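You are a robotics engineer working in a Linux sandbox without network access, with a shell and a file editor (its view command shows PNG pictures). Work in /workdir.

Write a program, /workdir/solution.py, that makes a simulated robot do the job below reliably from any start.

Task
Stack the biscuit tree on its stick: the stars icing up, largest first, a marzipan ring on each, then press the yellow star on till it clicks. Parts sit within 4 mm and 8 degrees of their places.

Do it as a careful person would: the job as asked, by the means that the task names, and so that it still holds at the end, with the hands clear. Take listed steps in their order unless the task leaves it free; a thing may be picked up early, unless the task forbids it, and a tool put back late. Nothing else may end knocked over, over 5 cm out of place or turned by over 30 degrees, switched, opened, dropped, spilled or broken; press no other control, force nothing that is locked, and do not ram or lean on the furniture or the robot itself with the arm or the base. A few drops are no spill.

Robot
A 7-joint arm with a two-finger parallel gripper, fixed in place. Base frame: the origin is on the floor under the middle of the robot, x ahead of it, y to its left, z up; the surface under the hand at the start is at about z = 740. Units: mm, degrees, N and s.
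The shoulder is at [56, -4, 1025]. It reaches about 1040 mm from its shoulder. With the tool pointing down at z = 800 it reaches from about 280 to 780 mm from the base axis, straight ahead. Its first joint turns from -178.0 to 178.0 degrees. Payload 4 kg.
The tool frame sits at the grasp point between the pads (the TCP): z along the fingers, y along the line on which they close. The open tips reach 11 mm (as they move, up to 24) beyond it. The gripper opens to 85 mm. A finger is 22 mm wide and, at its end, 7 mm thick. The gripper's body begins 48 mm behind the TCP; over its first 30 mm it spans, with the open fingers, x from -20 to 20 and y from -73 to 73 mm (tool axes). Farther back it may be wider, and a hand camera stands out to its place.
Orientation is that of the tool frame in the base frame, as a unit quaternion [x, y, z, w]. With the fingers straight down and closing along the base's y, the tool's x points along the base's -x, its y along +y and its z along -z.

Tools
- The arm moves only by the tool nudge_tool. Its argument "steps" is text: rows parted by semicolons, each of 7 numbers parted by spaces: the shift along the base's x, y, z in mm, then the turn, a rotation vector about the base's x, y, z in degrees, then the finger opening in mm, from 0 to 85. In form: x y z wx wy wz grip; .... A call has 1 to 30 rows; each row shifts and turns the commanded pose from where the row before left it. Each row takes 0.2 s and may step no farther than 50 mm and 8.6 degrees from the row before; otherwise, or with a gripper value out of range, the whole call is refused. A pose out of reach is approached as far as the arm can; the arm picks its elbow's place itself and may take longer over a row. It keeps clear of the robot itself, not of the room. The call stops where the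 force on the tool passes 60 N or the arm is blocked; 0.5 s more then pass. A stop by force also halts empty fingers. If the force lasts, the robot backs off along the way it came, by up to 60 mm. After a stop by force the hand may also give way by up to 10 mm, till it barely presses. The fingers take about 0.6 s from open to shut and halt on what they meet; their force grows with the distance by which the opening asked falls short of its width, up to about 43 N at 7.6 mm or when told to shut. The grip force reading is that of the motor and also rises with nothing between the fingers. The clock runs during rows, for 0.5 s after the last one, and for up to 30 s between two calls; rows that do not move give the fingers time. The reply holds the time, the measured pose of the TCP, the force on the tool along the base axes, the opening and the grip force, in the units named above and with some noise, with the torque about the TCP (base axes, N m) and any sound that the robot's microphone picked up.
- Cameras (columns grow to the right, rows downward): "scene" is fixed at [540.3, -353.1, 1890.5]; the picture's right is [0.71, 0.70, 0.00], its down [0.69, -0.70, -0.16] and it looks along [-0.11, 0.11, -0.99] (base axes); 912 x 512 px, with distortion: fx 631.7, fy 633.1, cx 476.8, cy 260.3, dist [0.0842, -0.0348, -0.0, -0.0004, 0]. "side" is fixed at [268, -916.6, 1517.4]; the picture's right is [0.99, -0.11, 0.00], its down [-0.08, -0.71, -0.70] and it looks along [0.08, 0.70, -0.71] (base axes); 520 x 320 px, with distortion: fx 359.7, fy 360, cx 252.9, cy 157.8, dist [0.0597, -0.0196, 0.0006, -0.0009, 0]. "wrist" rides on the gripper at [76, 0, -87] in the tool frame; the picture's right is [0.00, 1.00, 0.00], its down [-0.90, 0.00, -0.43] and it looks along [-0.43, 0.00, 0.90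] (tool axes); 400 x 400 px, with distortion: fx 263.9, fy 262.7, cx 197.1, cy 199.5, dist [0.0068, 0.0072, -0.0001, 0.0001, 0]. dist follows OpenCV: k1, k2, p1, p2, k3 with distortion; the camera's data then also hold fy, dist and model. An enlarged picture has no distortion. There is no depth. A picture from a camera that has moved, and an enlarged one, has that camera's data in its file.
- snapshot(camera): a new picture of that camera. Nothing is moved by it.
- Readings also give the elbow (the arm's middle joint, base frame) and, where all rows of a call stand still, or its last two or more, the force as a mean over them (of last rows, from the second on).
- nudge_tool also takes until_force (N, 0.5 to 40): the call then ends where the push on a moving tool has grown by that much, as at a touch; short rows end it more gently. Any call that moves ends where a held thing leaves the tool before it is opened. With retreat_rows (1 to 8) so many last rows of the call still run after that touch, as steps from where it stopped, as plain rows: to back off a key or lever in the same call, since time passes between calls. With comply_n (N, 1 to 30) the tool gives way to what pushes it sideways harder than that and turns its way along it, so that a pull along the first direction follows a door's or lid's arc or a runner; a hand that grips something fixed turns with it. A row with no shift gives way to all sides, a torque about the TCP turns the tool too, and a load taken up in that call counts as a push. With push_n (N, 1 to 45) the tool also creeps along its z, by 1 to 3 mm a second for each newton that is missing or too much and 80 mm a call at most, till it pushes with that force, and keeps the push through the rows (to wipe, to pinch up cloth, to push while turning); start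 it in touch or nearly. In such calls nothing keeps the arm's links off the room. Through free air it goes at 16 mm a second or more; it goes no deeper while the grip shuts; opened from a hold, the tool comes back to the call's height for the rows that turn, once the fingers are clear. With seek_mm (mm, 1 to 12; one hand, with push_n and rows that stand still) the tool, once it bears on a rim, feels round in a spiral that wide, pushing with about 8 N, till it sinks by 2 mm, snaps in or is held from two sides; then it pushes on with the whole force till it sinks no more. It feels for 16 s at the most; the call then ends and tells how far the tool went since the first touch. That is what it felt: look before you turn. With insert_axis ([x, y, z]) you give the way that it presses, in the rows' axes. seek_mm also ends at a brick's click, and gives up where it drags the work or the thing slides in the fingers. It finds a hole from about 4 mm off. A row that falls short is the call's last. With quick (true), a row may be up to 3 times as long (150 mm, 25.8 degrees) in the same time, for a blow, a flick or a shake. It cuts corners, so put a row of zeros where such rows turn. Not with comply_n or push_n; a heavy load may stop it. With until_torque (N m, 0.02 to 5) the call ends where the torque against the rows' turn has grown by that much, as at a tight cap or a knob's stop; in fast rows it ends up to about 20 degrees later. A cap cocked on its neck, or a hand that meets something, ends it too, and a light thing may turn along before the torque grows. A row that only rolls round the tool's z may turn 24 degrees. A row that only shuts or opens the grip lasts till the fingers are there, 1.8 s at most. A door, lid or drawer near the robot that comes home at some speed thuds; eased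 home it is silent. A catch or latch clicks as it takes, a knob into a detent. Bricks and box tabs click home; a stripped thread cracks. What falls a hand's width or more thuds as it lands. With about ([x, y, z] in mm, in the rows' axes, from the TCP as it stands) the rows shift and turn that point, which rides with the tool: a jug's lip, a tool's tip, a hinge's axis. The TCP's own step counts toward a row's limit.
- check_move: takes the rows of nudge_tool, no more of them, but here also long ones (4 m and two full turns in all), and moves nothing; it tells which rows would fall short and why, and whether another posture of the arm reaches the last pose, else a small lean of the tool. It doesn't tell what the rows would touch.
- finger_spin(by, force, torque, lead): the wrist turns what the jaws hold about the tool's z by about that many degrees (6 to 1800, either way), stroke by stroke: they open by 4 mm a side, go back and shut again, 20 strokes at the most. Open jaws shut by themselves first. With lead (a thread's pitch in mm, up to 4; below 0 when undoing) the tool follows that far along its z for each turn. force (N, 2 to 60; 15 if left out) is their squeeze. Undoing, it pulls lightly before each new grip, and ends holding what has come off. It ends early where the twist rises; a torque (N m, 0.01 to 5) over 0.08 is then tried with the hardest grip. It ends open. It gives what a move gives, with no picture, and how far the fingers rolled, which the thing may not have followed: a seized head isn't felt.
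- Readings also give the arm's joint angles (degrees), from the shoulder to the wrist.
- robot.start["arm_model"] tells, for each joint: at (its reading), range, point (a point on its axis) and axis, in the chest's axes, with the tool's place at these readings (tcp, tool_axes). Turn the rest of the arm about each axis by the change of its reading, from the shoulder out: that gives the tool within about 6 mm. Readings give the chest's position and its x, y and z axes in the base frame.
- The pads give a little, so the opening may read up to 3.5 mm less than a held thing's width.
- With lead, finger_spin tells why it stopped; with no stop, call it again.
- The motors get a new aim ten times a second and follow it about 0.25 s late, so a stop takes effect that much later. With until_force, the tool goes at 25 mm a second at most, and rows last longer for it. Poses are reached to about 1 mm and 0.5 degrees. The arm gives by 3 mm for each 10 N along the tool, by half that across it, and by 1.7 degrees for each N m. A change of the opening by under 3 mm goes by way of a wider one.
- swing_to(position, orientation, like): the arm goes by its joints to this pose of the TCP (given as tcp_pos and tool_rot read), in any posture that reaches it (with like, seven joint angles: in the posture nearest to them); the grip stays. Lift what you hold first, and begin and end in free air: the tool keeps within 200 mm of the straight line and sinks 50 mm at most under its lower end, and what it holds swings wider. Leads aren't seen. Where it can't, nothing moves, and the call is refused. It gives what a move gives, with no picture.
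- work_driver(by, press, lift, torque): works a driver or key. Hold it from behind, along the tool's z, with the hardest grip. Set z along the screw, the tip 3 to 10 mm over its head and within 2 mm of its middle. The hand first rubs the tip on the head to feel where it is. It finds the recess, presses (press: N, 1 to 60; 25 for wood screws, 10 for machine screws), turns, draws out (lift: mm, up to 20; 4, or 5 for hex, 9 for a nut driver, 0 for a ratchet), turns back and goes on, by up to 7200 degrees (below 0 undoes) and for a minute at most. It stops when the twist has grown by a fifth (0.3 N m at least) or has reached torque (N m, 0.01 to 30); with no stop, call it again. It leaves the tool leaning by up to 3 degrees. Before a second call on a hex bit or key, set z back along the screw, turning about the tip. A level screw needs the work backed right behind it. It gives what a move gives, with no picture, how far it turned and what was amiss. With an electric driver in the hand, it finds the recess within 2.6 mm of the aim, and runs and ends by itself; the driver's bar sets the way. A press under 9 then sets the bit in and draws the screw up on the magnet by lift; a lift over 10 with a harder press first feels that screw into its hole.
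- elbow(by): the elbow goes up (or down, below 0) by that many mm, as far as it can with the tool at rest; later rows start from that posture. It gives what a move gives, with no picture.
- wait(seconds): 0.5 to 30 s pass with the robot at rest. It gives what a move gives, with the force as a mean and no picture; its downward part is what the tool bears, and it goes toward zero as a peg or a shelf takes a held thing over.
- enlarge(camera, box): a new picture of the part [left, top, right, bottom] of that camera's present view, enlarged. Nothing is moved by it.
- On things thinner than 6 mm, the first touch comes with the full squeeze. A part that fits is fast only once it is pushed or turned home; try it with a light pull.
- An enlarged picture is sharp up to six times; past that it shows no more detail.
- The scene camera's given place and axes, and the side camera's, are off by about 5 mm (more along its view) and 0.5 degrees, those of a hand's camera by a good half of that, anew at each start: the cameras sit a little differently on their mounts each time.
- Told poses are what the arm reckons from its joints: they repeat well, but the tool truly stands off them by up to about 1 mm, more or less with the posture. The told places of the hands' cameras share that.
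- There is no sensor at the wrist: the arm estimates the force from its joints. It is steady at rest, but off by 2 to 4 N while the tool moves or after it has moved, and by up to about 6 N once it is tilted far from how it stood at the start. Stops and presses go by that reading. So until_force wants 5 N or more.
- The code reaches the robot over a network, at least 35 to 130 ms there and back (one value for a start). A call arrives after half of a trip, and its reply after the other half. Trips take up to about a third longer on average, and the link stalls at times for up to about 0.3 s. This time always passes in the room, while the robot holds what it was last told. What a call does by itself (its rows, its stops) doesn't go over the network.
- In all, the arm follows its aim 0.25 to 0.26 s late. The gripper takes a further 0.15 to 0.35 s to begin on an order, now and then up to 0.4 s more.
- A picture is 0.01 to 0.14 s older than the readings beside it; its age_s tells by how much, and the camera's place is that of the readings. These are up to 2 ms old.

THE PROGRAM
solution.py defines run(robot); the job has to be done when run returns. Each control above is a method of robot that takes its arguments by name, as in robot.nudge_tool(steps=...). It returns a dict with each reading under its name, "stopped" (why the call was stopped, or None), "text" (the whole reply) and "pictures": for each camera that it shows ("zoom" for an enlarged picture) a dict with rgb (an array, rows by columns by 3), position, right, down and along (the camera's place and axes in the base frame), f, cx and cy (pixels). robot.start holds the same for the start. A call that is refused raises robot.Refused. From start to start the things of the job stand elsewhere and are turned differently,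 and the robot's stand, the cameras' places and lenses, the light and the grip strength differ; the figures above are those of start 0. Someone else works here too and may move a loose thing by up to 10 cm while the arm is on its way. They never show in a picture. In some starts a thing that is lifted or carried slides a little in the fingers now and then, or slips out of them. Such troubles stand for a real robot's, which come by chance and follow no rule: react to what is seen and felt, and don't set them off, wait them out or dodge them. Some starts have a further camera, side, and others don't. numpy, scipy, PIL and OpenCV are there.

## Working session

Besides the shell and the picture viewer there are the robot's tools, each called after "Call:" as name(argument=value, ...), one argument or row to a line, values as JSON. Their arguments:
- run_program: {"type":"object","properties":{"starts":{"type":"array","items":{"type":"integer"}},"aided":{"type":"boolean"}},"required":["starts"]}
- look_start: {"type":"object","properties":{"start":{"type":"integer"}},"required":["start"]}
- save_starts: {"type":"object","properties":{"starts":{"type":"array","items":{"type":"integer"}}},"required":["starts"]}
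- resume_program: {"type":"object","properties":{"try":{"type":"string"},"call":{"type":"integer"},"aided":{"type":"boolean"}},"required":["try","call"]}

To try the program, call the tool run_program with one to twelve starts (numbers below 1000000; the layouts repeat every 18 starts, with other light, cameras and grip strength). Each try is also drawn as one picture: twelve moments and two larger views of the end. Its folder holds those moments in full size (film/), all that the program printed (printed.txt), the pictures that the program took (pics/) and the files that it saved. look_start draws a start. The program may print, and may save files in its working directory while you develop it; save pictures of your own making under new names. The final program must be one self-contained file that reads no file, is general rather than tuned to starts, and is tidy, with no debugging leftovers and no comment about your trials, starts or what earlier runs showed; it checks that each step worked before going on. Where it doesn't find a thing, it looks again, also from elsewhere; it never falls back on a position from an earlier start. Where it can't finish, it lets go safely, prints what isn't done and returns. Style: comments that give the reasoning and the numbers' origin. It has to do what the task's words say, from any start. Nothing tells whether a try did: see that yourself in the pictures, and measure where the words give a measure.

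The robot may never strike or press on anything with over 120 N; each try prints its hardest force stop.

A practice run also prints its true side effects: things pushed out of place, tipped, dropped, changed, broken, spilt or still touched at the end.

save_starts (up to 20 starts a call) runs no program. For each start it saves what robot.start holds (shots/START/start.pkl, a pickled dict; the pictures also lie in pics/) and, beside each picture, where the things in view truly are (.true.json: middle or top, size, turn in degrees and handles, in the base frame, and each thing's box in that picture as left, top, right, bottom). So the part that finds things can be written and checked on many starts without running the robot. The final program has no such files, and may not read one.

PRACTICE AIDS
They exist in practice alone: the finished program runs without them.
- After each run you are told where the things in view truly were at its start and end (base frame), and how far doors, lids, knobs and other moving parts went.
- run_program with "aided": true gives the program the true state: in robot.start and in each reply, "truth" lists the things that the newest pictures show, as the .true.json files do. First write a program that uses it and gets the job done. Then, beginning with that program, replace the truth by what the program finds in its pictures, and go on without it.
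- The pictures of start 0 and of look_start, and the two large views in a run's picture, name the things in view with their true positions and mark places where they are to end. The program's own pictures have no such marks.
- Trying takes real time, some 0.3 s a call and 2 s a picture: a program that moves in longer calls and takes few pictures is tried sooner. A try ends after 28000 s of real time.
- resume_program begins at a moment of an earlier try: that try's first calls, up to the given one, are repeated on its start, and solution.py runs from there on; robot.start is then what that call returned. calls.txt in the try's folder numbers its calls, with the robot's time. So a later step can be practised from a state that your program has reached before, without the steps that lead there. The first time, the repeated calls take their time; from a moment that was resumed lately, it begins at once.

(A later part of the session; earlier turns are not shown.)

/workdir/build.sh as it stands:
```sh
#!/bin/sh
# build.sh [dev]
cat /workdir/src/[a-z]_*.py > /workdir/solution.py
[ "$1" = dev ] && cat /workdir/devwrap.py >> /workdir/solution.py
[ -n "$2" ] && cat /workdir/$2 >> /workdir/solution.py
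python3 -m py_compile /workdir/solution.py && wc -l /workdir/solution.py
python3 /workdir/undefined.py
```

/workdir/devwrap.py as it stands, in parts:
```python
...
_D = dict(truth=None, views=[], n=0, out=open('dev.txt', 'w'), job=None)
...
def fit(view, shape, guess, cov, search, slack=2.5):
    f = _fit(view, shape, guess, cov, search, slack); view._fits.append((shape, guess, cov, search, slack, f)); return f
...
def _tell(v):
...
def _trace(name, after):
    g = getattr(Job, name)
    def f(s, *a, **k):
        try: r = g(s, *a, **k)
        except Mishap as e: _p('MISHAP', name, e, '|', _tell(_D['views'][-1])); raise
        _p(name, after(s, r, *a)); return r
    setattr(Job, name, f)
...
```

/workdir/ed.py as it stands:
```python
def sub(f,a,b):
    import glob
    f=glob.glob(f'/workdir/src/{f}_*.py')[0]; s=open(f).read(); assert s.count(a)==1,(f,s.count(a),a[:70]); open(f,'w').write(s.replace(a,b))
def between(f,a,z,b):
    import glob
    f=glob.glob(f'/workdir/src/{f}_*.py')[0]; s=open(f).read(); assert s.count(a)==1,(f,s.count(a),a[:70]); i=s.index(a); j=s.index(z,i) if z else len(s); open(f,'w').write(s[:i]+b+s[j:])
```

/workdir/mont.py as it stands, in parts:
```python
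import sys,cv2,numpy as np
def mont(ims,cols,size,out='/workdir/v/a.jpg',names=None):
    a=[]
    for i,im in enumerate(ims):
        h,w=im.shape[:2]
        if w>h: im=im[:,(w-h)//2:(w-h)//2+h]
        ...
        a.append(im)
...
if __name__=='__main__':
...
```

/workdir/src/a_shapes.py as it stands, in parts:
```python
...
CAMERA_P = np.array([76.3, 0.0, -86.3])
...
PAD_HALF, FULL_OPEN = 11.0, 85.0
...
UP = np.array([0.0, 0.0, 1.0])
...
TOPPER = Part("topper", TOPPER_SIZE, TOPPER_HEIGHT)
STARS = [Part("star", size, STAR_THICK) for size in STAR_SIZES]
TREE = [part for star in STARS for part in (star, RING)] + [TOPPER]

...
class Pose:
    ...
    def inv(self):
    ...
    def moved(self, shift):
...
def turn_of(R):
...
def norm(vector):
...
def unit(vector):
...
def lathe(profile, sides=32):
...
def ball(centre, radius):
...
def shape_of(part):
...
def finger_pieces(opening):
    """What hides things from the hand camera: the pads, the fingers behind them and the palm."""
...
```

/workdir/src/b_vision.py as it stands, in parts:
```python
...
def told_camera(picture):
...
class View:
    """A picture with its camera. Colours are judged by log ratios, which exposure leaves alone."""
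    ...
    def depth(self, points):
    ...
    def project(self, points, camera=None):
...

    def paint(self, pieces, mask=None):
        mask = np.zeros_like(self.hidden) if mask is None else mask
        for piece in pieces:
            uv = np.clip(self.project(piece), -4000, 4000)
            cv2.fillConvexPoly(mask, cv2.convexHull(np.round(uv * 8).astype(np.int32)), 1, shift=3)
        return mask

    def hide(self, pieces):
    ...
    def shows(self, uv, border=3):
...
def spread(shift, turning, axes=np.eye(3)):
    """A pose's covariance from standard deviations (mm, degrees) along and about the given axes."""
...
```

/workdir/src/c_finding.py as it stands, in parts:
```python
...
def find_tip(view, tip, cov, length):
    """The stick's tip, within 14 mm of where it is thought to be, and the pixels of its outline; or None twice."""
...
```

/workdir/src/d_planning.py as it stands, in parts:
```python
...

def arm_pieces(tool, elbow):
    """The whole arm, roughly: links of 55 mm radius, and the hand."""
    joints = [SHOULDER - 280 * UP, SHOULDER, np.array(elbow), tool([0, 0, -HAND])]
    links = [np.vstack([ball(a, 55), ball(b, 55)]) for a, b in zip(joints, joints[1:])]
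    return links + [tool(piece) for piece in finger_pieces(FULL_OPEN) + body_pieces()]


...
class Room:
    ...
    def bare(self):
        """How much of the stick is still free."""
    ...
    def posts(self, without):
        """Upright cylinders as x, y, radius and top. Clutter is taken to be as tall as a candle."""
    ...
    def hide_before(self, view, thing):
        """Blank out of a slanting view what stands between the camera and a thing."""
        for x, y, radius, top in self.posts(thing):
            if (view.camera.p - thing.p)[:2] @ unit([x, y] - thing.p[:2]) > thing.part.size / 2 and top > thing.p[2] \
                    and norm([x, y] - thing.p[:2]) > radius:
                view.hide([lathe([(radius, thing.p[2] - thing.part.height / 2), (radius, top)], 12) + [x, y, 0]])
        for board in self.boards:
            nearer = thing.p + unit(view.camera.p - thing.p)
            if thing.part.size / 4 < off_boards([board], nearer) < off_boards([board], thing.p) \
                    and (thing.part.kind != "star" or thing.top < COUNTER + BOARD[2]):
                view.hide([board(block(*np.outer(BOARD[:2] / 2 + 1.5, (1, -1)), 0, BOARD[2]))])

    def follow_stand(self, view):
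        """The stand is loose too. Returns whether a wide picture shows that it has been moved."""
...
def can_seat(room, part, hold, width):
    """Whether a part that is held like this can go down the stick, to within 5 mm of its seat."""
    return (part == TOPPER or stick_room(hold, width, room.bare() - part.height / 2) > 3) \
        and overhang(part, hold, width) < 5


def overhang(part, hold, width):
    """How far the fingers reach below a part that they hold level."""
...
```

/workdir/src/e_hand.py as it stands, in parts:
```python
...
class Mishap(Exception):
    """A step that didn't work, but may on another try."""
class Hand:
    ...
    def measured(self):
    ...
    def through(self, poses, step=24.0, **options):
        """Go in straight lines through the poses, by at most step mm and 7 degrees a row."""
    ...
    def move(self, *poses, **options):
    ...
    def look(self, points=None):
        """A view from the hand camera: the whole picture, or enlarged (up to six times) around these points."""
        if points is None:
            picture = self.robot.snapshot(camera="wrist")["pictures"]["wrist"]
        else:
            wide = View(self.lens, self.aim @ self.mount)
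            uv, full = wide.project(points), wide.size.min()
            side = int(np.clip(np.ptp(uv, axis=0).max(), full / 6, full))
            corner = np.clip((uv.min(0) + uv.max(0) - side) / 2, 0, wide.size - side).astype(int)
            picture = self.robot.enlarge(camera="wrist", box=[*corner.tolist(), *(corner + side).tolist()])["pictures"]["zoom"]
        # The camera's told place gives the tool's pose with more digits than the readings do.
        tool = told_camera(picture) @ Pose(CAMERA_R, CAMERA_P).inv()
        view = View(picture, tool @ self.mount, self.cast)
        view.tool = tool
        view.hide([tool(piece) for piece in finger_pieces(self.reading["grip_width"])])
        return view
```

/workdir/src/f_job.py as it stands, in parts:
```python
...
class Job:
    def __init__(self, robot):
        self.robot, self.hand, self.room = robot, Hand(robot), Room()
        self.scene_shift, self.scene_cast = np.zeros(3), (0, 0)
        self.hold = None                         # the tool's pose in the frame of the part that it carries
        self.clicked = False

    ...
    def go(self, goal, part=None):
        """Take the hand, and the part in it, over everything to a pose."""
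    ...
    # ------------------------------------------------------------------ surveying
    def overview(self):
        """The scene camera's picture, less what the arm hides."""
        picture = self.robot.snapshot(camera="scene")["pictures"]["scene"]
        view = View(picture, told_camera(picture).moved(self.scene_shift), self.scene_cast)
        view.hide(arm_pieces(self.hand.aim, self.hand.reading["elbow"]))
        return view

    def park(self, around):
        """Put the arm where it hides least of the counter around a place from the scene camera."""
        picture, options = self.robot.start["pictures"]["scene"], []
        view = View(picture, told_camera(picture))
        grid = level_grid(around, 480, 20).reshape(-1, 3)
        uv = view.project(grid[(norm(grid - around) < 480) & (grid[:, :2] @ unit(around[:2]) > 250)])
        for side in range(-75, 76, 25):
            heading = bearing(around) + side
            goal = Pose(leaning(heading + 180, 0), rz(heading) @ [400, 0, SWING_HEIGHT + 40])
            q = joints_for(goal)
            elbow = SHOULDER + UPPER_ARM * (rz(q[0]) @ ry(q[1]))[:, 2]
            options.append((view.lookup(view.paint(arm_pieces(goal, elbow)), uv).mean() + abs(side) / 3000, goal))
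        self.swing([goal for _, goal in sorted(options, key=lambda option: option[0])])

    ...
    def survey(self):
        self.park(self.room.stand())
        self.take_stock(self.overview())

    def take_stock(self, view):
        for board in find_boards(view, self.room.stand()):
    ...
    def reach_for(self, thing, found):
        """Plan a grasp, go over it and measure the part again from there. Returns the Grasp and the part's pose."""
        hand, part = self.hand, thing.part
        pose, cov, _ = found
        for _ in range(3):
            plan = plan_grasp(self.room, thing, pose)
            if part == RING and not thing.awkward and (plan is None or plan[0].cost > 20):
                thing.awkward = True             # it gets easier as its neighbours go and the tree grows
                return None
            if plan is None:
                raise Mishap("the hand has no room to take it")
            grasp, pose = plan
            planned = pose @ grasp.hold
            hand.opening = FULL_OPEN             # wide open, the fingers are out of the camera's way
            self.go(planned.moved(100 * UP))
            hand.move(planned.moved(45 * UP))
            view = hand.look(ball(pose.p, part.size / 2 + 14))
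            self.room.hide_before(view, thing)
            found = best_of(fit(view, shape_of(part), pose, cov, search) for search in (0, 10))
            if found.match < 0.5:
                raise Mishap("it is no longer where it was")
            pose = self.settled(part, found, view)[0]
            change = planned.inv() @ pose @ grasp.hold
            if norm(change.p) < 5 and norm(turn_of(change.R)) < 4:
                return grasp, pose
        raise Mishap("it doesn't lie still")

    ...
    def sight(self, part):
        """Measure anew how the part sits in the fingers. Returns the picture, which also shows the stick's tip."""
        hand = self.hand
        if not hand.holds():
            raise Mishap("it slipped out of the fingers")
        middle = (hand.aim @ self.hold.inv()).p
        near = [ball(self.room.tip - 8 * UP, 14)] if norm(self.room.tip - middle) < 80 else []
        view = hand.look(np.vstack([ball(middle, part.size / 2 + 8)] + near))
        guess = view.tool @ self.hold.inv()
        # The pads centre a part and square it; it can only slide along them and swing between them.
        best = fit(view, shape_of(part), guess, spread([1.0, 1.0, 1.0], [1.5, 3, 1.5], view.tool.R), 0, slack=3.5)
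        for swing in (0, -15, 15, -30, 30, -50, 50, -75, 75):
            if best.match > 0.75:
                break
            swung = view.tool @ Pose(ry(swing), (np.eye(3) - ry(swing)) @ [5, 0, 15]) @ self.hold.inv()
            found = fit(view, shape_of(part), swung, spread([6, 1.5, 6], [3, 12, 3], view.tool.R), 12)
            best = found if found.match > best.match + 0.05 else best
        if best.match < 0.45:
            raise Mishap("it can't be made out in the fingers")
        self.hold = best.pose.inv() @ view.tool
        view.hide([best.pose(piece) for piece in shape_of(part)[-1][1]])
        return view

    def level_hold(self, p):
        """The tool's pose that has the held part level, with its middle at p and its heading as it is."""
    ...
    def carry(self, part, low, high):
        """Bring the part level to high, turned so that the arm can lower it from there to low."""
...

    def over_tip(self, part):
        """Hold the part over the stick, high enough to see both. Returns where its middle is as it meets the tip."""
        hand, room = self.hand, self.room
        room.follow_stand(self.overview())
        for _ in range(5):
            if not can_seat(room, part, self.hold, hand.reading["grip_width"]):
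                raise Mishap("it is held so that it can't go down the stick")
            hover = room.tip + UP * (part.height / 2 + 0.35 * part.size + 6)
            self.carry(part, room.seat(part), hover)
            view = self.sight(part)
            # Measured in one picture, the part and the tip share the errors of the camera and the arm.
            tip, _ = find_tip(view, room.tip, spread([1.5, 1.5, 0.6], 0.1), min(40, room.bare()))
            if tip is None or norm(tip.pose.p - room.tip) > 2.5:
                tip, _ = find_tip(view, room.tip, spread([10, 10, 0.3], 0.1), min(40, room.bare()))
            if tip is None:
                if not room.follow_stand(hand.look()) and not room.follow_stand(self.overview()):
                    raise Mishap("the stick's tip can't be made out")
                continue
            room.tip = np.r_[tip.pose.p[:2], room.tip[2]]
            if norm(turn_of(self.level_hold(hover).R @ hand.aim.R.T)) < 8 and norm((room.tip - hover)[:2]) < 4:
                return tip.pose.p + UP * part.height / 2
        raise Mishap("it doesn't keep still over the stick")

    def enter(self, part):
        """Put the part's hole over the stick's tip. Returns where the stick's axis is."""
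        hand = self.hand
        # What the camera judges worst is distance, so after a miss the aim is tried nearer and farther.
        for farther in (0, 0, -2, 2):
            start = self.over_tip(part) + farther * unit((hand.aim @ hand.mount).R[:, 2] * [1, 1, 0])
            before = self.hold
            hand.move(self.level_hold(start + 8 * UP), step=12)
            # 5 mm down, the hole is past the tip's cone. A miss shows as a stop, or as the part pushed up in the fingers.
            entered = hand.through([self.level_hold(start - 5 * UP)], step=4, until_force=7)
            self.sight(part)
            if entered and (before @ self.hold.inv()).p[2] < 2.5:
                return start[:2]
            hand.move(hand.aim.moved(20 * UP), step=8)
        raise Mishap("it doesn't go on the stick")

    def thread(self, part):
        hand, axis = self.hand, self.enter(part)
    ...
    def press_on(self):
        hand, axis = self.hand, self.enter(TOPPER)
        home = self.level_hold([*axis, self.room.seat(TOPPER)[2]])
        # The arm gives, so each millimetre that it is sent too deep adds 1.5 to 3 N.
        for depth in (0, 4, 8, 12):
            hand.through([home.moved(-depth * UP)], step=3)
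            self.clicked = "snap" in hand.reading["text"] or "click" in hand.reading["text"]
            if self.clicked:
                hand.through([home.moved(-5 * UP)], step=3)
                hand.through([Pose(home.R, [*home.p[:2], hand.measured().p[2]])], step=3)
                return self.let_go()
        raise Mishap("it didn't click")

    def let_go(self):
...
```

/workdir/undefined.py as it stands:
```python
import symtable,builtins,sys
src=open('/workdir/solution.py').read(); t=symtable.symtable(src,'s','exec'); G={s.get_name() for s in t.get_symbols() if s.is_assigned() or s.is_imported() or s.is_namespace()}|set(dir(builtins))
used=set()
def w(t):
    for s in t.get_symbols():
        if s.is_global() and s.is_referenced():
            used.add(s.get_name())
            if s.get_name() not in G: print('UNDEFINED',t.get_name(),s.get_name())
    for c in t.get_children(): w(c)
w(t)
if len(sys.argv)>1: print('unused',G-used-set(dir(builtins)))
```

View /workdir/v/a.jpg

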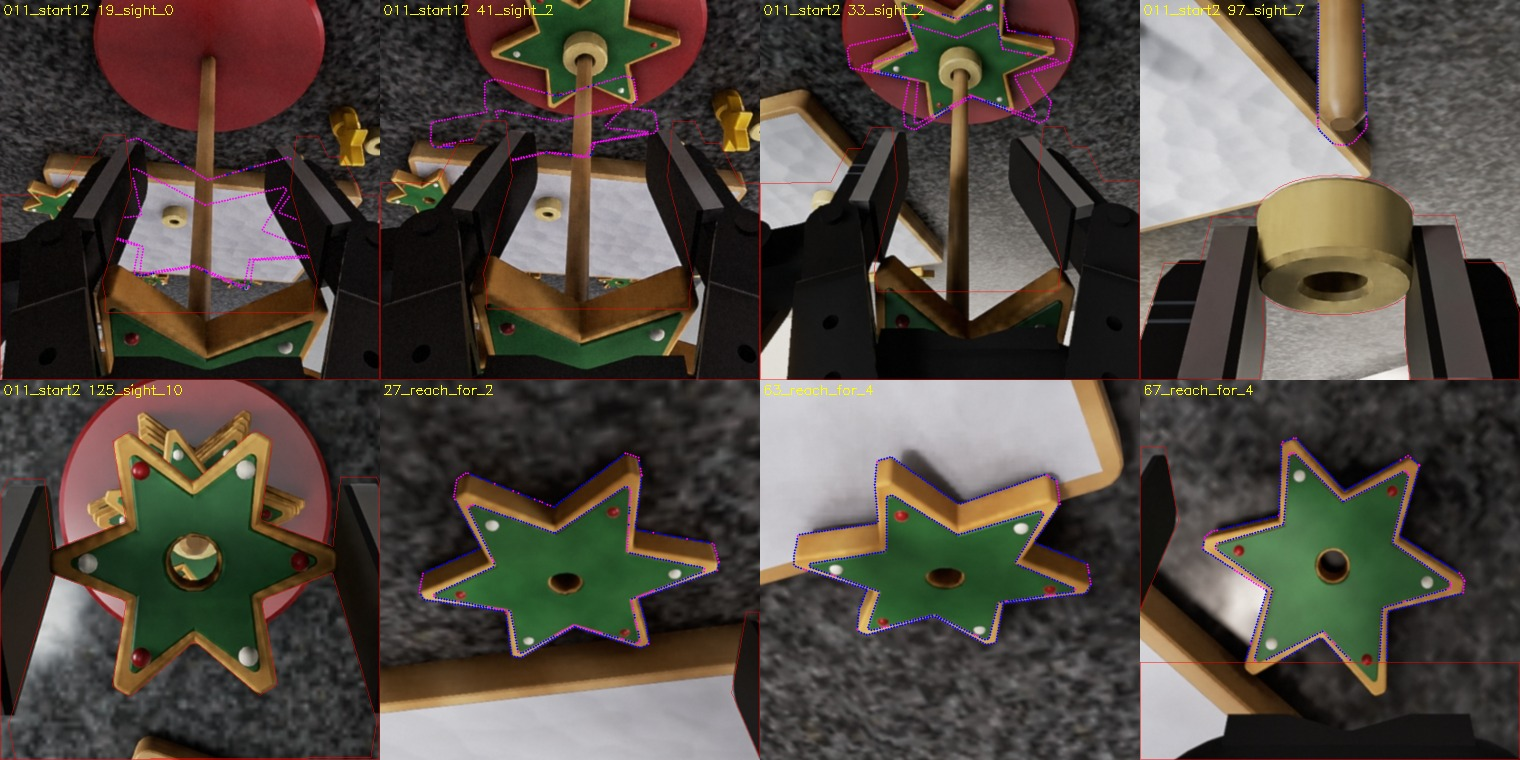

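```bash
cd /workdir && for s in 12 2; do grep -B6 -E 'MISHAP sight' runs/011_start$s/dev.txt | grep -vE '^--' | sed -E 's/green n1 //; s/\[[ 0-9-]{20,}\]//' | cut -c1-215; done; echo; grep -hE ' sight .*green' runs/011_start{12,2,1}/dev.txt | grep -E '9[23][0-9]\.[0-9 ]\]' | sed -E 's/.* sight //; s/green//' | cut -c1-100
```

```text
   73 #39 sight 17_sight_0 m0.91 p[ 542.7 -256.3  976.1] d[-0.5  0.7 -0.7] tilt0.1 ERR[ 0.7 -0.3  0.1] t0
   73 #39 over_tip 17_sight_0 m0.91 p[ 542.7 -256.3  976.1] d[-0.5  0.7 -0.7] tilt0.1 ERR[ 0.7 -0.3  0.1] t0 wood n2 m0.93 p[ 542.2 -256.9  927.7] d[0.3 0.2 0.1] tilt0.0 ERR[0.2 1.1 0.7] t0
   73 #40    . nudge [511.4, -288.5, 960.3] F [1.4, 0.1, -0.3] g 57.3 15.1  
   74 #41    . nudge [511.4, -289.3, 948.0] F [-0.2, 1.2, 1.3] g 56.7 15.3  
   76 #42 sight 18_sight_0 m0.94 p[ 543.2 -256.9  930.3] d[0.4 0.7 1.1] tilt1.9 ERR[0.2 1.1 0.3] t2
   76 #43    . nudge [512.3, -289.6, 882.1] F [-0.4, -0.3, 0.9] g 56.7 9.4  !! stopped in row 4: the force on the tool changed by as much as was asked; the commanded pose now lies on the row's line, as far along as 
   80 #44 MISHAP sight it can't be made out in the fingers | 19_sight_0 green n10 m0.08 p[ 544.1 -255.6  867.2] d[0.  1.8 3.6] tilt3.8 ERR[  3.1   2.4 -55.8] t22
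  209 #114 sight 39_sight_2 m0.94 p[ 542.4 -256.7  973.4] d[-0.3  0.7 -0.1] tilt0.4 ERR[0.4 0.3 0.4] t0
  209 #114 over_tip 39_sight_2 m0.94 p[ 542.4 -256.7  973.4] d[-0.3  0.7 -0.1] tilt0.4 ERR[0.4 0.3 0.4] t0 wood n2 m0.98 p[ 542.5 -256.8  927.6] d[0.4 0.2 0. ] tilt0.0 ERR[0.5 1.2 0.6] t0
  209 #115    . nudge [514.6, -285.9, 960.4] F [1.1, 2.0, 0.2] g 51.9 15.4  
  210 #116    . nudge [514.3, -286.4, 947.4] F [0.5, 1.5, 2.1] g 51.9 15.8  
  211 #117 sight 40_sight_2 m0.97 p[ 543.5 -256.6  929.9] d[0.5 0.9 2.2] tilt3.8 ERR[ 0.5  1.4 -0.1] t4
  211 #118    . nudge [515.5, -286.1, 885.4] F [1.9, 0.3, 1.0] g 52.8 12.1  !! stopped in row 4: the force on the tool changed by as much as was asked; the commanded pose now lies on the row's line, as far along as 
  215 #119 MISHAP sight it can't be made out in the fingers | 41_sight_2 green n10 m0.11 p[ 550.2 -269.1  833. ] d[  9.9  -7.1 -13.9] tilt25.1 ERR[  8.2 -11.1  68. ] t0
  167 #86 sight 31_sight_2 m0.78 p[ 610.  -117.   972.9] d[ 1.3  0.1 -0.4] tilt0.1 ERR[-0.  -0.  -0.1] t0
  167 #86 over_tip 31_sight_2 m0.78 p[ 610.  -117.   972.9] d[ 1.3  0.1 -0.4] tilt0.1 ERR[-0.  -0.  -0.1] t0 wood n2 m0.86 p[ 609.6 -116.6  926.7] d[ 0.2 -0.1  0. ] tilt0.0 ERR[-0.4 -0.6 -0.3] t0
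  167 #87    . nudge [608.2, -77.2, 960.2] F [1.0, 0.1, 2.2] g 52.0 14.4  
  168 #88    . nudge [608.4, -76.1, 948.1] F [2.2, 0.9, 2.3] g 52.0 13.6  
  169 #89 sight 32_sight_2 m0.76 p[ 609.2 -117.3  929.4] d[ 0.1 -0.6  1. ] tilt1.8 ERR[ 0.2 -0.3 -0.6] t2
  169 #90    . nudge [608.0, -77.6, 878.3] F [1.0, -0.9, 0.7] g 51.5 7.6  !! stopped in row 4: the force on the tool changed by as much as was asked; the commanded pose now lies on the row's line, as far along as th
  173 #91 MISHAP sight it can't be made out in the fingers | 33_sight_2 green n10 m0.27 p[606.6 -80.5 807.7] d[  2.5   5.7 -15.3] tilt82.4 ERR[-3.4 35.5 42.7] t0

18_sight_0  n1 m0.94 p[ 543.2 -256.9  930.3] d[0.4 0.7 1.1] tilt1.9 ERR[0.2 1.1 0.3] t2
25_sight_0  n1 m0.93 p[ 543.  -257.3  928.5] d[ 0.2  0.4 -0. ] tilt0.3 ERR[-0.   0.7  0.5] t0
40_sight_2  n1 m0.97 p[ 543.5 -256.6  929.9] d[0.5 0.9 2.2] tilt3.8 ERR[ 0.5  1.4 -0.1] t4
48_sight_2  n1 m0.95 p[ 542.5 -256.6  928.9] d[0.2 0.3 0.2] tilt0.7 ERR[ 0.5  0.4 -0.1] t1
62_sight_4  n1 m0.93 p[ 542.5 -256.8  928.5] d[ 0.1  0.1 -0.1] tilt0.2 ERR[ 0.5  1.2 -0.5] t0
76_sight_6  n1 m0.80 p[ 542.8 -256.7  927.3] d[-0.1 -0.6 -0.3] tilt0.4 ERR[ 0.8  0.3 -0.7] t0
90_sight_8  n10 m0.72 p[ 543.2 -257.6  927.9] d[-0.3 -1.  -0.4] tilt0.4 ERR[ 1.2  0.4 -0.1] t0
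104_sight_10  n1 m0.80 p[ 543.4 -255.9  928. ] d[ 0.3  0.4 -0.4] tilt0.8 ERR[0.4 1.1 0. ] t1
118_sight_12  n1 m0.76 p[ 542.7 -256.6  927.6] d[ 0.3  0.1 -0.2] tilt0.2 ERR[ 0.7  1.4 -0.4] t0
18_sight_0  n1 m0.91 p[ 609.7 -117.3  927.1] d[ 0.3  0.3 -0.3] tilt0.1 ERR[-0.3 -1.3 -0.9] t0
32_sight_2  n1 m0.76 p[ 609.2 -117.3  929.4] d[ 0.1 -0.6  1. ] tilt1.8 ERR[ 0.2 -0.3 -0.6] t2
40_sight_2  n1 m0.78 p[ 609.7 -118.5  930.7] d[ 0.1 -1.3  2.3] tilt4.6 ERR[-0.3 -0.5 -1.3] t4
54_sight_2  n1 m0.86 p[ 609.3 -118.   929.8] d[ 0.4 -1.3  2.9] tilt5.6 ERR[ 0.3 -1.  -1.2] t5
57_sight_2  n1 m0.85 p[ 608.9 -117.2  927.1] d[-0.   0.2  0.1] tilt0.3 ERR[-0.1 -1.2 -0.9] t0
71_sight_4  n1 m0.95 p[ 609.2 -117.2  926.3] d[ 0.2  0.3 -0. ] tilt0.3 ERR[ 0.2 -0.2 -0.7] t0
88_sight_6  n10 m0.47 p[ 608.3 -117.7  928.3] d[-0.2  0.5  1.3] tilt2.3 ERR[-0.7 -0.7 -0.7] t2
112_sight_8  n1 m0.76 p[ 609.3 -117.7  926.7] d[-0.  -0.4 -0.2] tilt0.1 ERR[ 0.3 -1.7 -1.3] t0
133_sight_10  n1 m0.78 p[ 609.6 -116.8  926.3] d[ 0.3  0.5 -0.4] tilt0.2 ERR[-0.4 -0.8 -0.7] t1
151_sight_12  n1 m0.78 p[ 609.7 -116.8  927.1] d[ 0.1 -0.5 -0.3] tilt0.1 ERR[-0.3 -0.8 -0.9] t0
16_sight_0  n1 m0.92 p[ 594.8 -301.   927.3] d[-0.1 -0.4 -0.2] tilt0.3 ERR[ 0.8  0.  -0.7] t0
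52_sight_2  n1 m0.92 p[ 595.3 -300.9  929.2] d[ 0.  -1.2  1.3] tilt2.5 ERR[ 0.3  0.1 -0.8] t2
74_sight_4  n1 m0.94 p[ 595.2 -300.9  926.9] d[0.4 0.4 0. ] tilt0.6 ERR[ 0.2 -0.9 -1.1] t0
88_sight_6  n1 m0.90 p[ 595.5 -299.9  929.4] d[0.9 0.9 1.7] tilt4.0 ERR[ 0.5  0.1 -1.6] t4
it slipped out of the fingers | 88_sight_6  n1 m0.90 p[ 595.5 -299.9  929.4] d[0.9 0.9 1.7] tilt4.0 
```

```bash
cd /workdir && grep -B11 -E 'MISHAP take' runs/011_start1/dev.txt runs/011_start2/dev.txt -h | sed -E 's/green n. //' | cut -c1-150; grep -hE 'plan ' runs/011_start{1,2}/dev.txt | cut -c11-90 | awk '$5>2'; grep -A12 '#18[0-9] plan star 88' runs/011_start1/dev.txt | cut -c1-140 | tail -7; python3 dev.py 011_start2 3 400 82 88 92
```

```text
  302 #167 plan star 88 cost 2.1 lean 25 width 47 q[-37.  66.   0.  44.  11.  70. 145.]
  302 #168    . nudge [573.2, -454.9, 893.3] F [-0.9, 0.1, 0.0] g 85.1 0.1 [-43  61 -21  36  29  84 137] 
  310 #169    . nudge [572.0, -454.5, 889.6] F [-0.2, -0.2, 0.4] g 85.1 0.2 [-42  62 -21  36  29  85 141] 
  311 #170    . nudge [572.2, -454.5, 835.5] F [-0.1, 0.3, 0.1] g 85.1 0.1 [-43  65 -20  40  30  78 139] 
  312 #171 reach_for 63_reach_for_4 m0.96 p[ 573.9 -485.7  758.8] d[ 0.4 -0.3 -0.8] tilt20.5 ERR[ 0.9  0.3 -1.2] t21
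  312 #172    . nudge [572.6, -454.1, 834.7] F [0.3, -0.2, -0.7] g 58.2 0.1 [-43  65 -20  40  30  78 139] 
  314 #173    . nudge [573.2, -454.6, 789.1] F [-0.4, -0.2, -0.4] g 58.2 0.0 [-43  67 -20  44  30  72 137] 
  317 #174    . nudge [572.9, -454.4, 788.9] F [-0.6, -0.4, -0.5] g 49.3 0.1 [-43  67 -20  44  30  72 137] 
  318 #175    . nudge [573.0, -454.3, 789.0] F [-0.9, -0.1, -0.4] g 41.3 0.1 [-43  67 -20  44  30  72 137] !! stopped in row 3: the held thing left th
  320 #176    . nudge [573.0, -454.3, 788.9] F [-0.6, -0.3, -0.4] g 40.0 0.1 [-43  67 -20  44  30  72 137] 
  322 #177    . nudge [573.0, -454.3, 789.0] F [-0.9, 0.0, -0.2] g 38.4 0.1 [-43  67 -20  44  30  72 137] 
  323 #177 MISHAP take the fingers didn't close on it properly | 63_reach_for_4 m0.96 p[ 573.9 -485.7  758.8] d[ 0.4 -0.3 -0.8] tilt20.5 ERR[ 0.9  0.3
--
  437 #236 inspect 81_inspect_6 m0.91 p[898.8  80.9 761.4] d[0.9 0.6 0.7] tilt30.0 ERR[-0.2 -1.1 -0.6] t30
  437 #236 plan star 78 cost 3.8 lean 75 width 42 q[ -8.  69.   0.  53. -57.  41. -95.]
  437 #237    . nudge [873.1, 63.7, 892.9] F [1.9, 0.4, 2.6] g 84.8 0.0 [  -8   61    0   51  -49   48 -106] 
  444 #238    . nudge [873.6, 64.2, 838.4] F [2.6, 0.9, 2.9] g 84.8 0.0 [  -8   65   -2   53  -51   43 -100] 
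  446 #239 reach_for 82_reach_for_6 m0.52 p[901.5  81.9 760.2] d[ 2.6  1.  -0.8] tilt28.8 ERR[ 2.5 -0.1 -1.8] t30
  446 #240    . nudge [873.5, 64.5, 838.1] F [2.4, 0.7, 3.5] g 52.8 0.0 [  -8   65   -2   53  -51   43 -100] 
  447 #241    . nudge [875.7, 64.4, 792.1] F [1.2, 0.3, 4.1] g 52.8 0.1 [-10  70  -5  53 -54  40 -94] 
  450 #242    . nudge [875.6, 64.3, 792.0] F [1.8, 1.0, 3.8] g 43.5 0.0 [-10  70  -5  53 -54  40 -94] 
  451 #243    . nudge [875.6, 64.3, 792.0] F [2.0, 0.7, 3.8] g 36.8 0.1 [-10  70  -5  53 -54  40 -94] 
  453 #244    . nudge [875.7, 64.3, 792.0] F [2.3, 1.1, 2.9] g 34.7 0.2 [-10  70  -5  53 -54  40 -94] 
  455 #245    . nudge [875.7, 64.3, 792.0] F [2.6, 1.6, 3.2] g 33.3 0.0 [-10  70  -5  53 -54  40 -94] 
  457 #245 MISHAP take the fingers didn't close on it properly | 82_reach_for_6 m0.52 p[901.5  81.9 760.2] d[ 2.6  1.  -0.8] tilt28.8 ERR[ 2.5 -0.1 -1
 plan ring 24.0 cost 3.1 lean 42 width 24 q[-50.  65.   0.  67. -29.  81. -33.]
 plan star 88 cost 2.1 lean 25 width 47 q[-37.  66.   0.  44.  11.  70. 145.]
 plan star 88 cost 28.3 lean -30 width 47 q[-55.  67.   0.  53. -33.  44.  70.]
 plan star 78 cost 3.8 lean 75 width 42 q[ -8.  69.   0.  53. -57.  41. -95.]
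 plan star 78 cost 3.7 lean 65 width 42 q[ -7.  71.   0.  51. -59.  40. -93.]
 plan star 58 cost 3.0 lean -30 width 58 q[-5. 69.  0. 46. -5. 36.  9.]
  346 #191    . nudge [598.5, -553.2, 765.4] F [-0.3, -0.8, -1.5] g 49.3 0.0 [-58  68 -10  52 -21  43  64] 
  347 #192    . nudge [598.4, -553.2, 765.4] F [-0.1, -0.8, -2.0] g 47.4 15.8 [-58  68 -10  52 -21  43  64] 
  349 #193    . nudge [597.8, -552.5, 810.6] F [-0.4, 0.6, -1.7] g 47.4 16.1 [-58  64  -9  52 -20  47  62] 
  351 #193 take 67_reach_for_4 green n2 m0.98 p[ 570.7 -544.3  744.6] d[ 0.7 -0.3 -0.1] tilt0.3 ERR[ 0.7 -0.3 -0.4] t0
  351 #194 MISHAP over_tip it is held so that it can't go down the stick | 68_over_tip_4
  351 #195    . nudge [482.3, -434.3, 833.9] F [-0.1, 0.3, 0.1] g 47.4 15.9 [-72  53 -22  77 -16  50  93] 
  354 #196    . nudge [483.1, -434.4, 783.5] F [0.8, 0.0, 0.4] g 47.4 15.9 [-72  57 -23  78 -16  44  95] 
```

View /workdir/v/a.jpg

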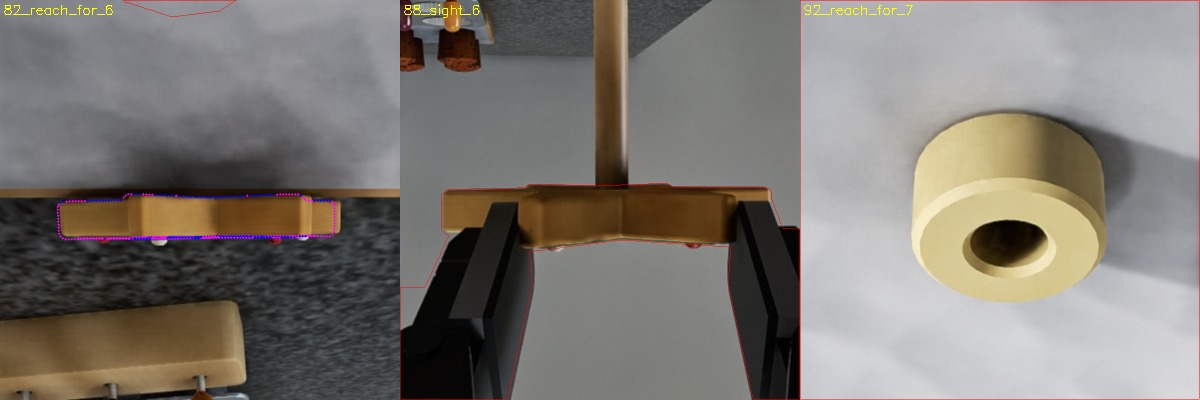

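```bash
cd /workdir && cat > e3.py <<'E'
from ed import *
between('d','        for x, y, radius, top in self.posts(thing):','        for board in self.boards:\n            nearer','''        for x, y, radius, top in self.posts(thing):
            post = lathe([(radius, thing.p[2] - thing.part.height / 2), (radius, top)], 12) + [x, y, 0]
            apart = [x, y] - thing.p[:2]
            if top > thing.p[2] and norm(apart) > radius + 8 and view.depth(post).min() > 10 \\
                    and unit(apart) @ unit((view.camera.p - thing.p)[:2]) > 0.5:
                view.hide([post])
''')
sub('d','''    """Whether a part that is held like this can go down the stick, to within 5 mm of its seat."""
''','''    """Whether a part that is held like this can go down the stick, to within 5 mm of its seat."""
    if part.kind == "star" and unit(hold(CAMERA_P))[2] < 0.1:
        return False                             # seen edge-on, a star can't be measured in the fingers
''')
sub('f','''            self.go(planned.moved(100 * UP))
            hand.move(planned.moved(45 * UP))
''','''            # As near as is safe, but high enough not to see a star edge-on.
            height = next((height for height in (45, 75) if part.kind != "star"
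                           or abs(unit(planned(CAMERA_P) + height * UP - pose.p) @ pose.R[:, 2]) > 0.35), 105)
            self.go(planned.moved(110 * UP))
            hand.move(planned.moved(height * UP))
''')
sub('f','''            if best.match > 0.75:
                break
            swung''','''            if best.match > 0.7:
                break
            swung''')
between('f','    def overview(self):','    def park','''    def overview(self, around=None):
        """The scene camera's picture, or its part around a point enlarged, less what the arm hides."""
        picture = self.robot.start["pictures"]["scene"]
        wide = View(picture, told_camera(picture).moved(self.scene_shift))
        if around is None:
            picture = self.robot.snapshot(camera="scene")["pictures"]["scene"]
        else:
            picture = self.robot.enlarge(camera="scene", box=wide.box(ball(around, 62)))["pictures"]["zoom"]
        view = View(picture, wide.camera, self.scene_cast)
        view.hide(arm_pieces(self.hand.measured(), self.hand.reading["elbow"], self.hand.reading["grip_width"]))
        return view

    def mark_tip(self):
        """Shift the scene camera's place so that it sees the stick's tip just where that is known to be."""
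        found, _ = find_tip(self.overview(self.room.tip), self.room.tip, spread([4, 4, 0.1], 0.1), 60)
        if found and found.match > 0.7 and norm(found.pose.p - self.room.tip) < 6:
            self.scene_shift = self.scene_shift + (self.room.tip - found.pose.p) * [1, 1, 0]
            self.marked = self.room.tip

''')
sub('f','''        self.take_stock(self.overview())

    def inspect''','''        self.mark_tip()
        self.take_stock(self.overview())

    def inspect''')
sub('f',"        self.hold = None                         # the","        self.marked = np.zeros(3)                # where the stick's tip was when the scene camera last saw it\n        self.hold = None                         # the")
sub('d','def arm_pieces(tool, elbow):','def arm_pieces(tool, elbow, opening=FULL_OPEN):')
sub('d','for piece in finger_pieces(FULL_OPEN) + body','for piece in finger_pieces(opening) + body')
between('e','            wide = View(self.lens','        # The camera\'s told','''            box = View(self.lens, self.aim @ self.mount).box(points)
            picture = self.robot.enlarge(camera="wrist", box=box)["pictures"]["zoom"]
''')
sub('e',' or enlarged (up to six times) around',' or enlarged around')
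sub('b','    def paint(self','''    def box(self, points):
        """A square of the picture that holds these points; none is so small that it is enlarged over six times."""
        uv, full = self.project(points), self.size.min()
        side = int(np.clip(np.ptp(uv, axis=0).max(), full / 6, full))
        corner = np.clip((uv.min(0) + uv.max(0) - side) / 2, 0, self.size - side).astype(int)
        return [*corner.tolist(), *(corner + side).tolist()]

    def paint(self''')
between('f','    def over_tip(self, part):','        # The arm gives, so','''    def over_tip(self, part):
        """Hold the part over the stick, high enough to see both. Returns where its middle is as it meets the tip."""
        hand, room = self.hand, self.room
        room.follow_stand(self.overview())
        if part in LARGE_STARS:
            self.mark_tip()
        for _ in range(5):
            self.check_hold(part)
            hover = room.tip + UP * (part.height / 2 + 0.35 * part.size + 6)
            self.carry(part, room.seat(part), hover)
            view = self.sight(part)
            # Measured in one picture, the part and the tip share the errors of the camera and the arm.
            found, _ = find_tip(view, room.tip, spread(0.8, 0.1), min(40, room.bare()))
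            tip = found.pose.p if found and norm(found.pose.p - room.tip) < 1.5 else self.find_tip_anew(view)
            if norm(turn_of(self.level_hold(hover).R @ hand.aim.R.T)) < 8 and norm((tip - hover)[:2]) < 4:
                return tip + UP * part.height / 2
        raise Mishap("it doesn't keep still over the stick")

    def find_tip_anew(self, view):
        """The tip isn't seen where it was. It counts as moved only where a picture clearly shows so."""
        room = self.room
        found, _ = find_tip(view, room.tip, spread([10, 10, 0.3], 0.1), min(40, room.bare()))
        if found and found.match > 0.85:
            room.tip = np.r_[found.pose.p[:2], room.tip[2]]
        elif not room.follow_stand(self.hand.look()):
            room.follow_stand(self.overview())
        return room.tip

    def check_hold(self, part):
        if not can_seat(self.room, part, self.hold, self.hand.reading["grip_width"]):
            raise Mishap("it is held so that it can't go down the stick")

    def aim_from_above(self, part, seen, aim):
        """What the hand camera judges worst, the distance of a held star, the scene camera sees to 0.3 mm."""
        if part not in LARGE_STARS or norm(self.marked - self.room.tip) > 5:
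            return aim
        view = self.overview(seen.p)
        found = fit(view, shape_of(part), seen, spread([3, 3, 0.2], 0.5), 0, slack=3)
        shown = view.shows(view.project(seen(lathe([(part.size / 3, 0)])))).mean()
        better = (self.marked + seen.p - found.pose.p)[:2]
        return better if found.match > 0.65 and shown > 0.35 and norm(better - aim) < 3.5 else aim

    def lower(self, part, end):
        """Take the part down the stick till its middle is near the height end. Returns where the stick's axis is.

        The hole has 0.8 mm of play, about what the arm wanders, so the part may catch on the tip. It then gives
        in the fingers long before the arm feels it: hence short stages, each checked with the camera."""
        hand, start = self.hand, self.over_tip(part)
        hand.move(self.level_hold(start + 10 * UP), self.level_hold(start + 3 * UP), step=9)
        seen = self.sight(part).tool @ self.hold.inv()
        axis, lead = self.aim_from_above(part, seen, start[:2]), np.zeros(2)
        away = unit((seen.p - hand.aim(CAMERA_P))[:2])
        searches = iter((0, 0, -1, 2, -3, 4))    # after two misses the aim goes nearer and farther by turns
        goal, stride = start[2] - 4.5, 3
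        while True:
            self.check_hold(part)
            off = seen.p[:2] - axis
            if seen.p[2] > start[2] - 7:
                lead = np.clip(lead - 0.6 * off, -1, 1)                  # steer against what the arm lags
            else:
                axis = axis + unit(off) * max(0, norm(off) - 0.7)        # a threaded part shows where the stick is
            before = self.hold
            free = hand.through([self.level_hold([*(axis + lead), goal])], step=5, until_force=7)
            seen = self.sight(part).tool @ self.hold.inv()
            if free and (before @ self.hold.inv()).p[2] < 0.7:
                stride = min(2 * stride, 20) if part in LARGE_STARS else 3 * stride
            else:
                stride, search = 3, next(searches, None)
                if search is None:
                    raise Mishap("it doesn't go down the stick")
                axis = axis + search * away * (seen.p[2] > start[2] - 7)
            goal = seen.p[2] - stride
            if goal < end:
                return axis + lead

    def thread(self, part):
        seat = self.room.seat(part)[2] + 1
        axis = self.lower(part, seat + 4)
        seat += overhang(part, self.hold, self.hand.reading["grip_width"])
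        self.hand.through([self.level_hold([*axis, seat])], step=5, until_force=7)
        self.let_go()

    def press_on(self):
        hand, seat = self.hand, self.room.seat(TOPPER)[2]
        home = self.level_hold([*self.lower(TOPPER, seat + 1), seat])
''')
sub('a','TREE = [','LARGE_STARS = STARS[:4]                         # too wide for the fingers, so they are held by their edge\nTREE = [')
E
python3 e3.py; cat >> devwrap.py <<'E'
_trace('aim_from_above', lambda s, r, part, seen, aim: '%s %s' % ((r - aim).round(1), _tell(_D['views'][-1]) if part in LARGE_STARS else ''))
_trace('mark_tip', lambda s, r: '%s %s' % (s.scene_shift, _tell(_D['views'][-1])))
E
./build.sh dev
```

```text
1666 /workdir/solution.py
```

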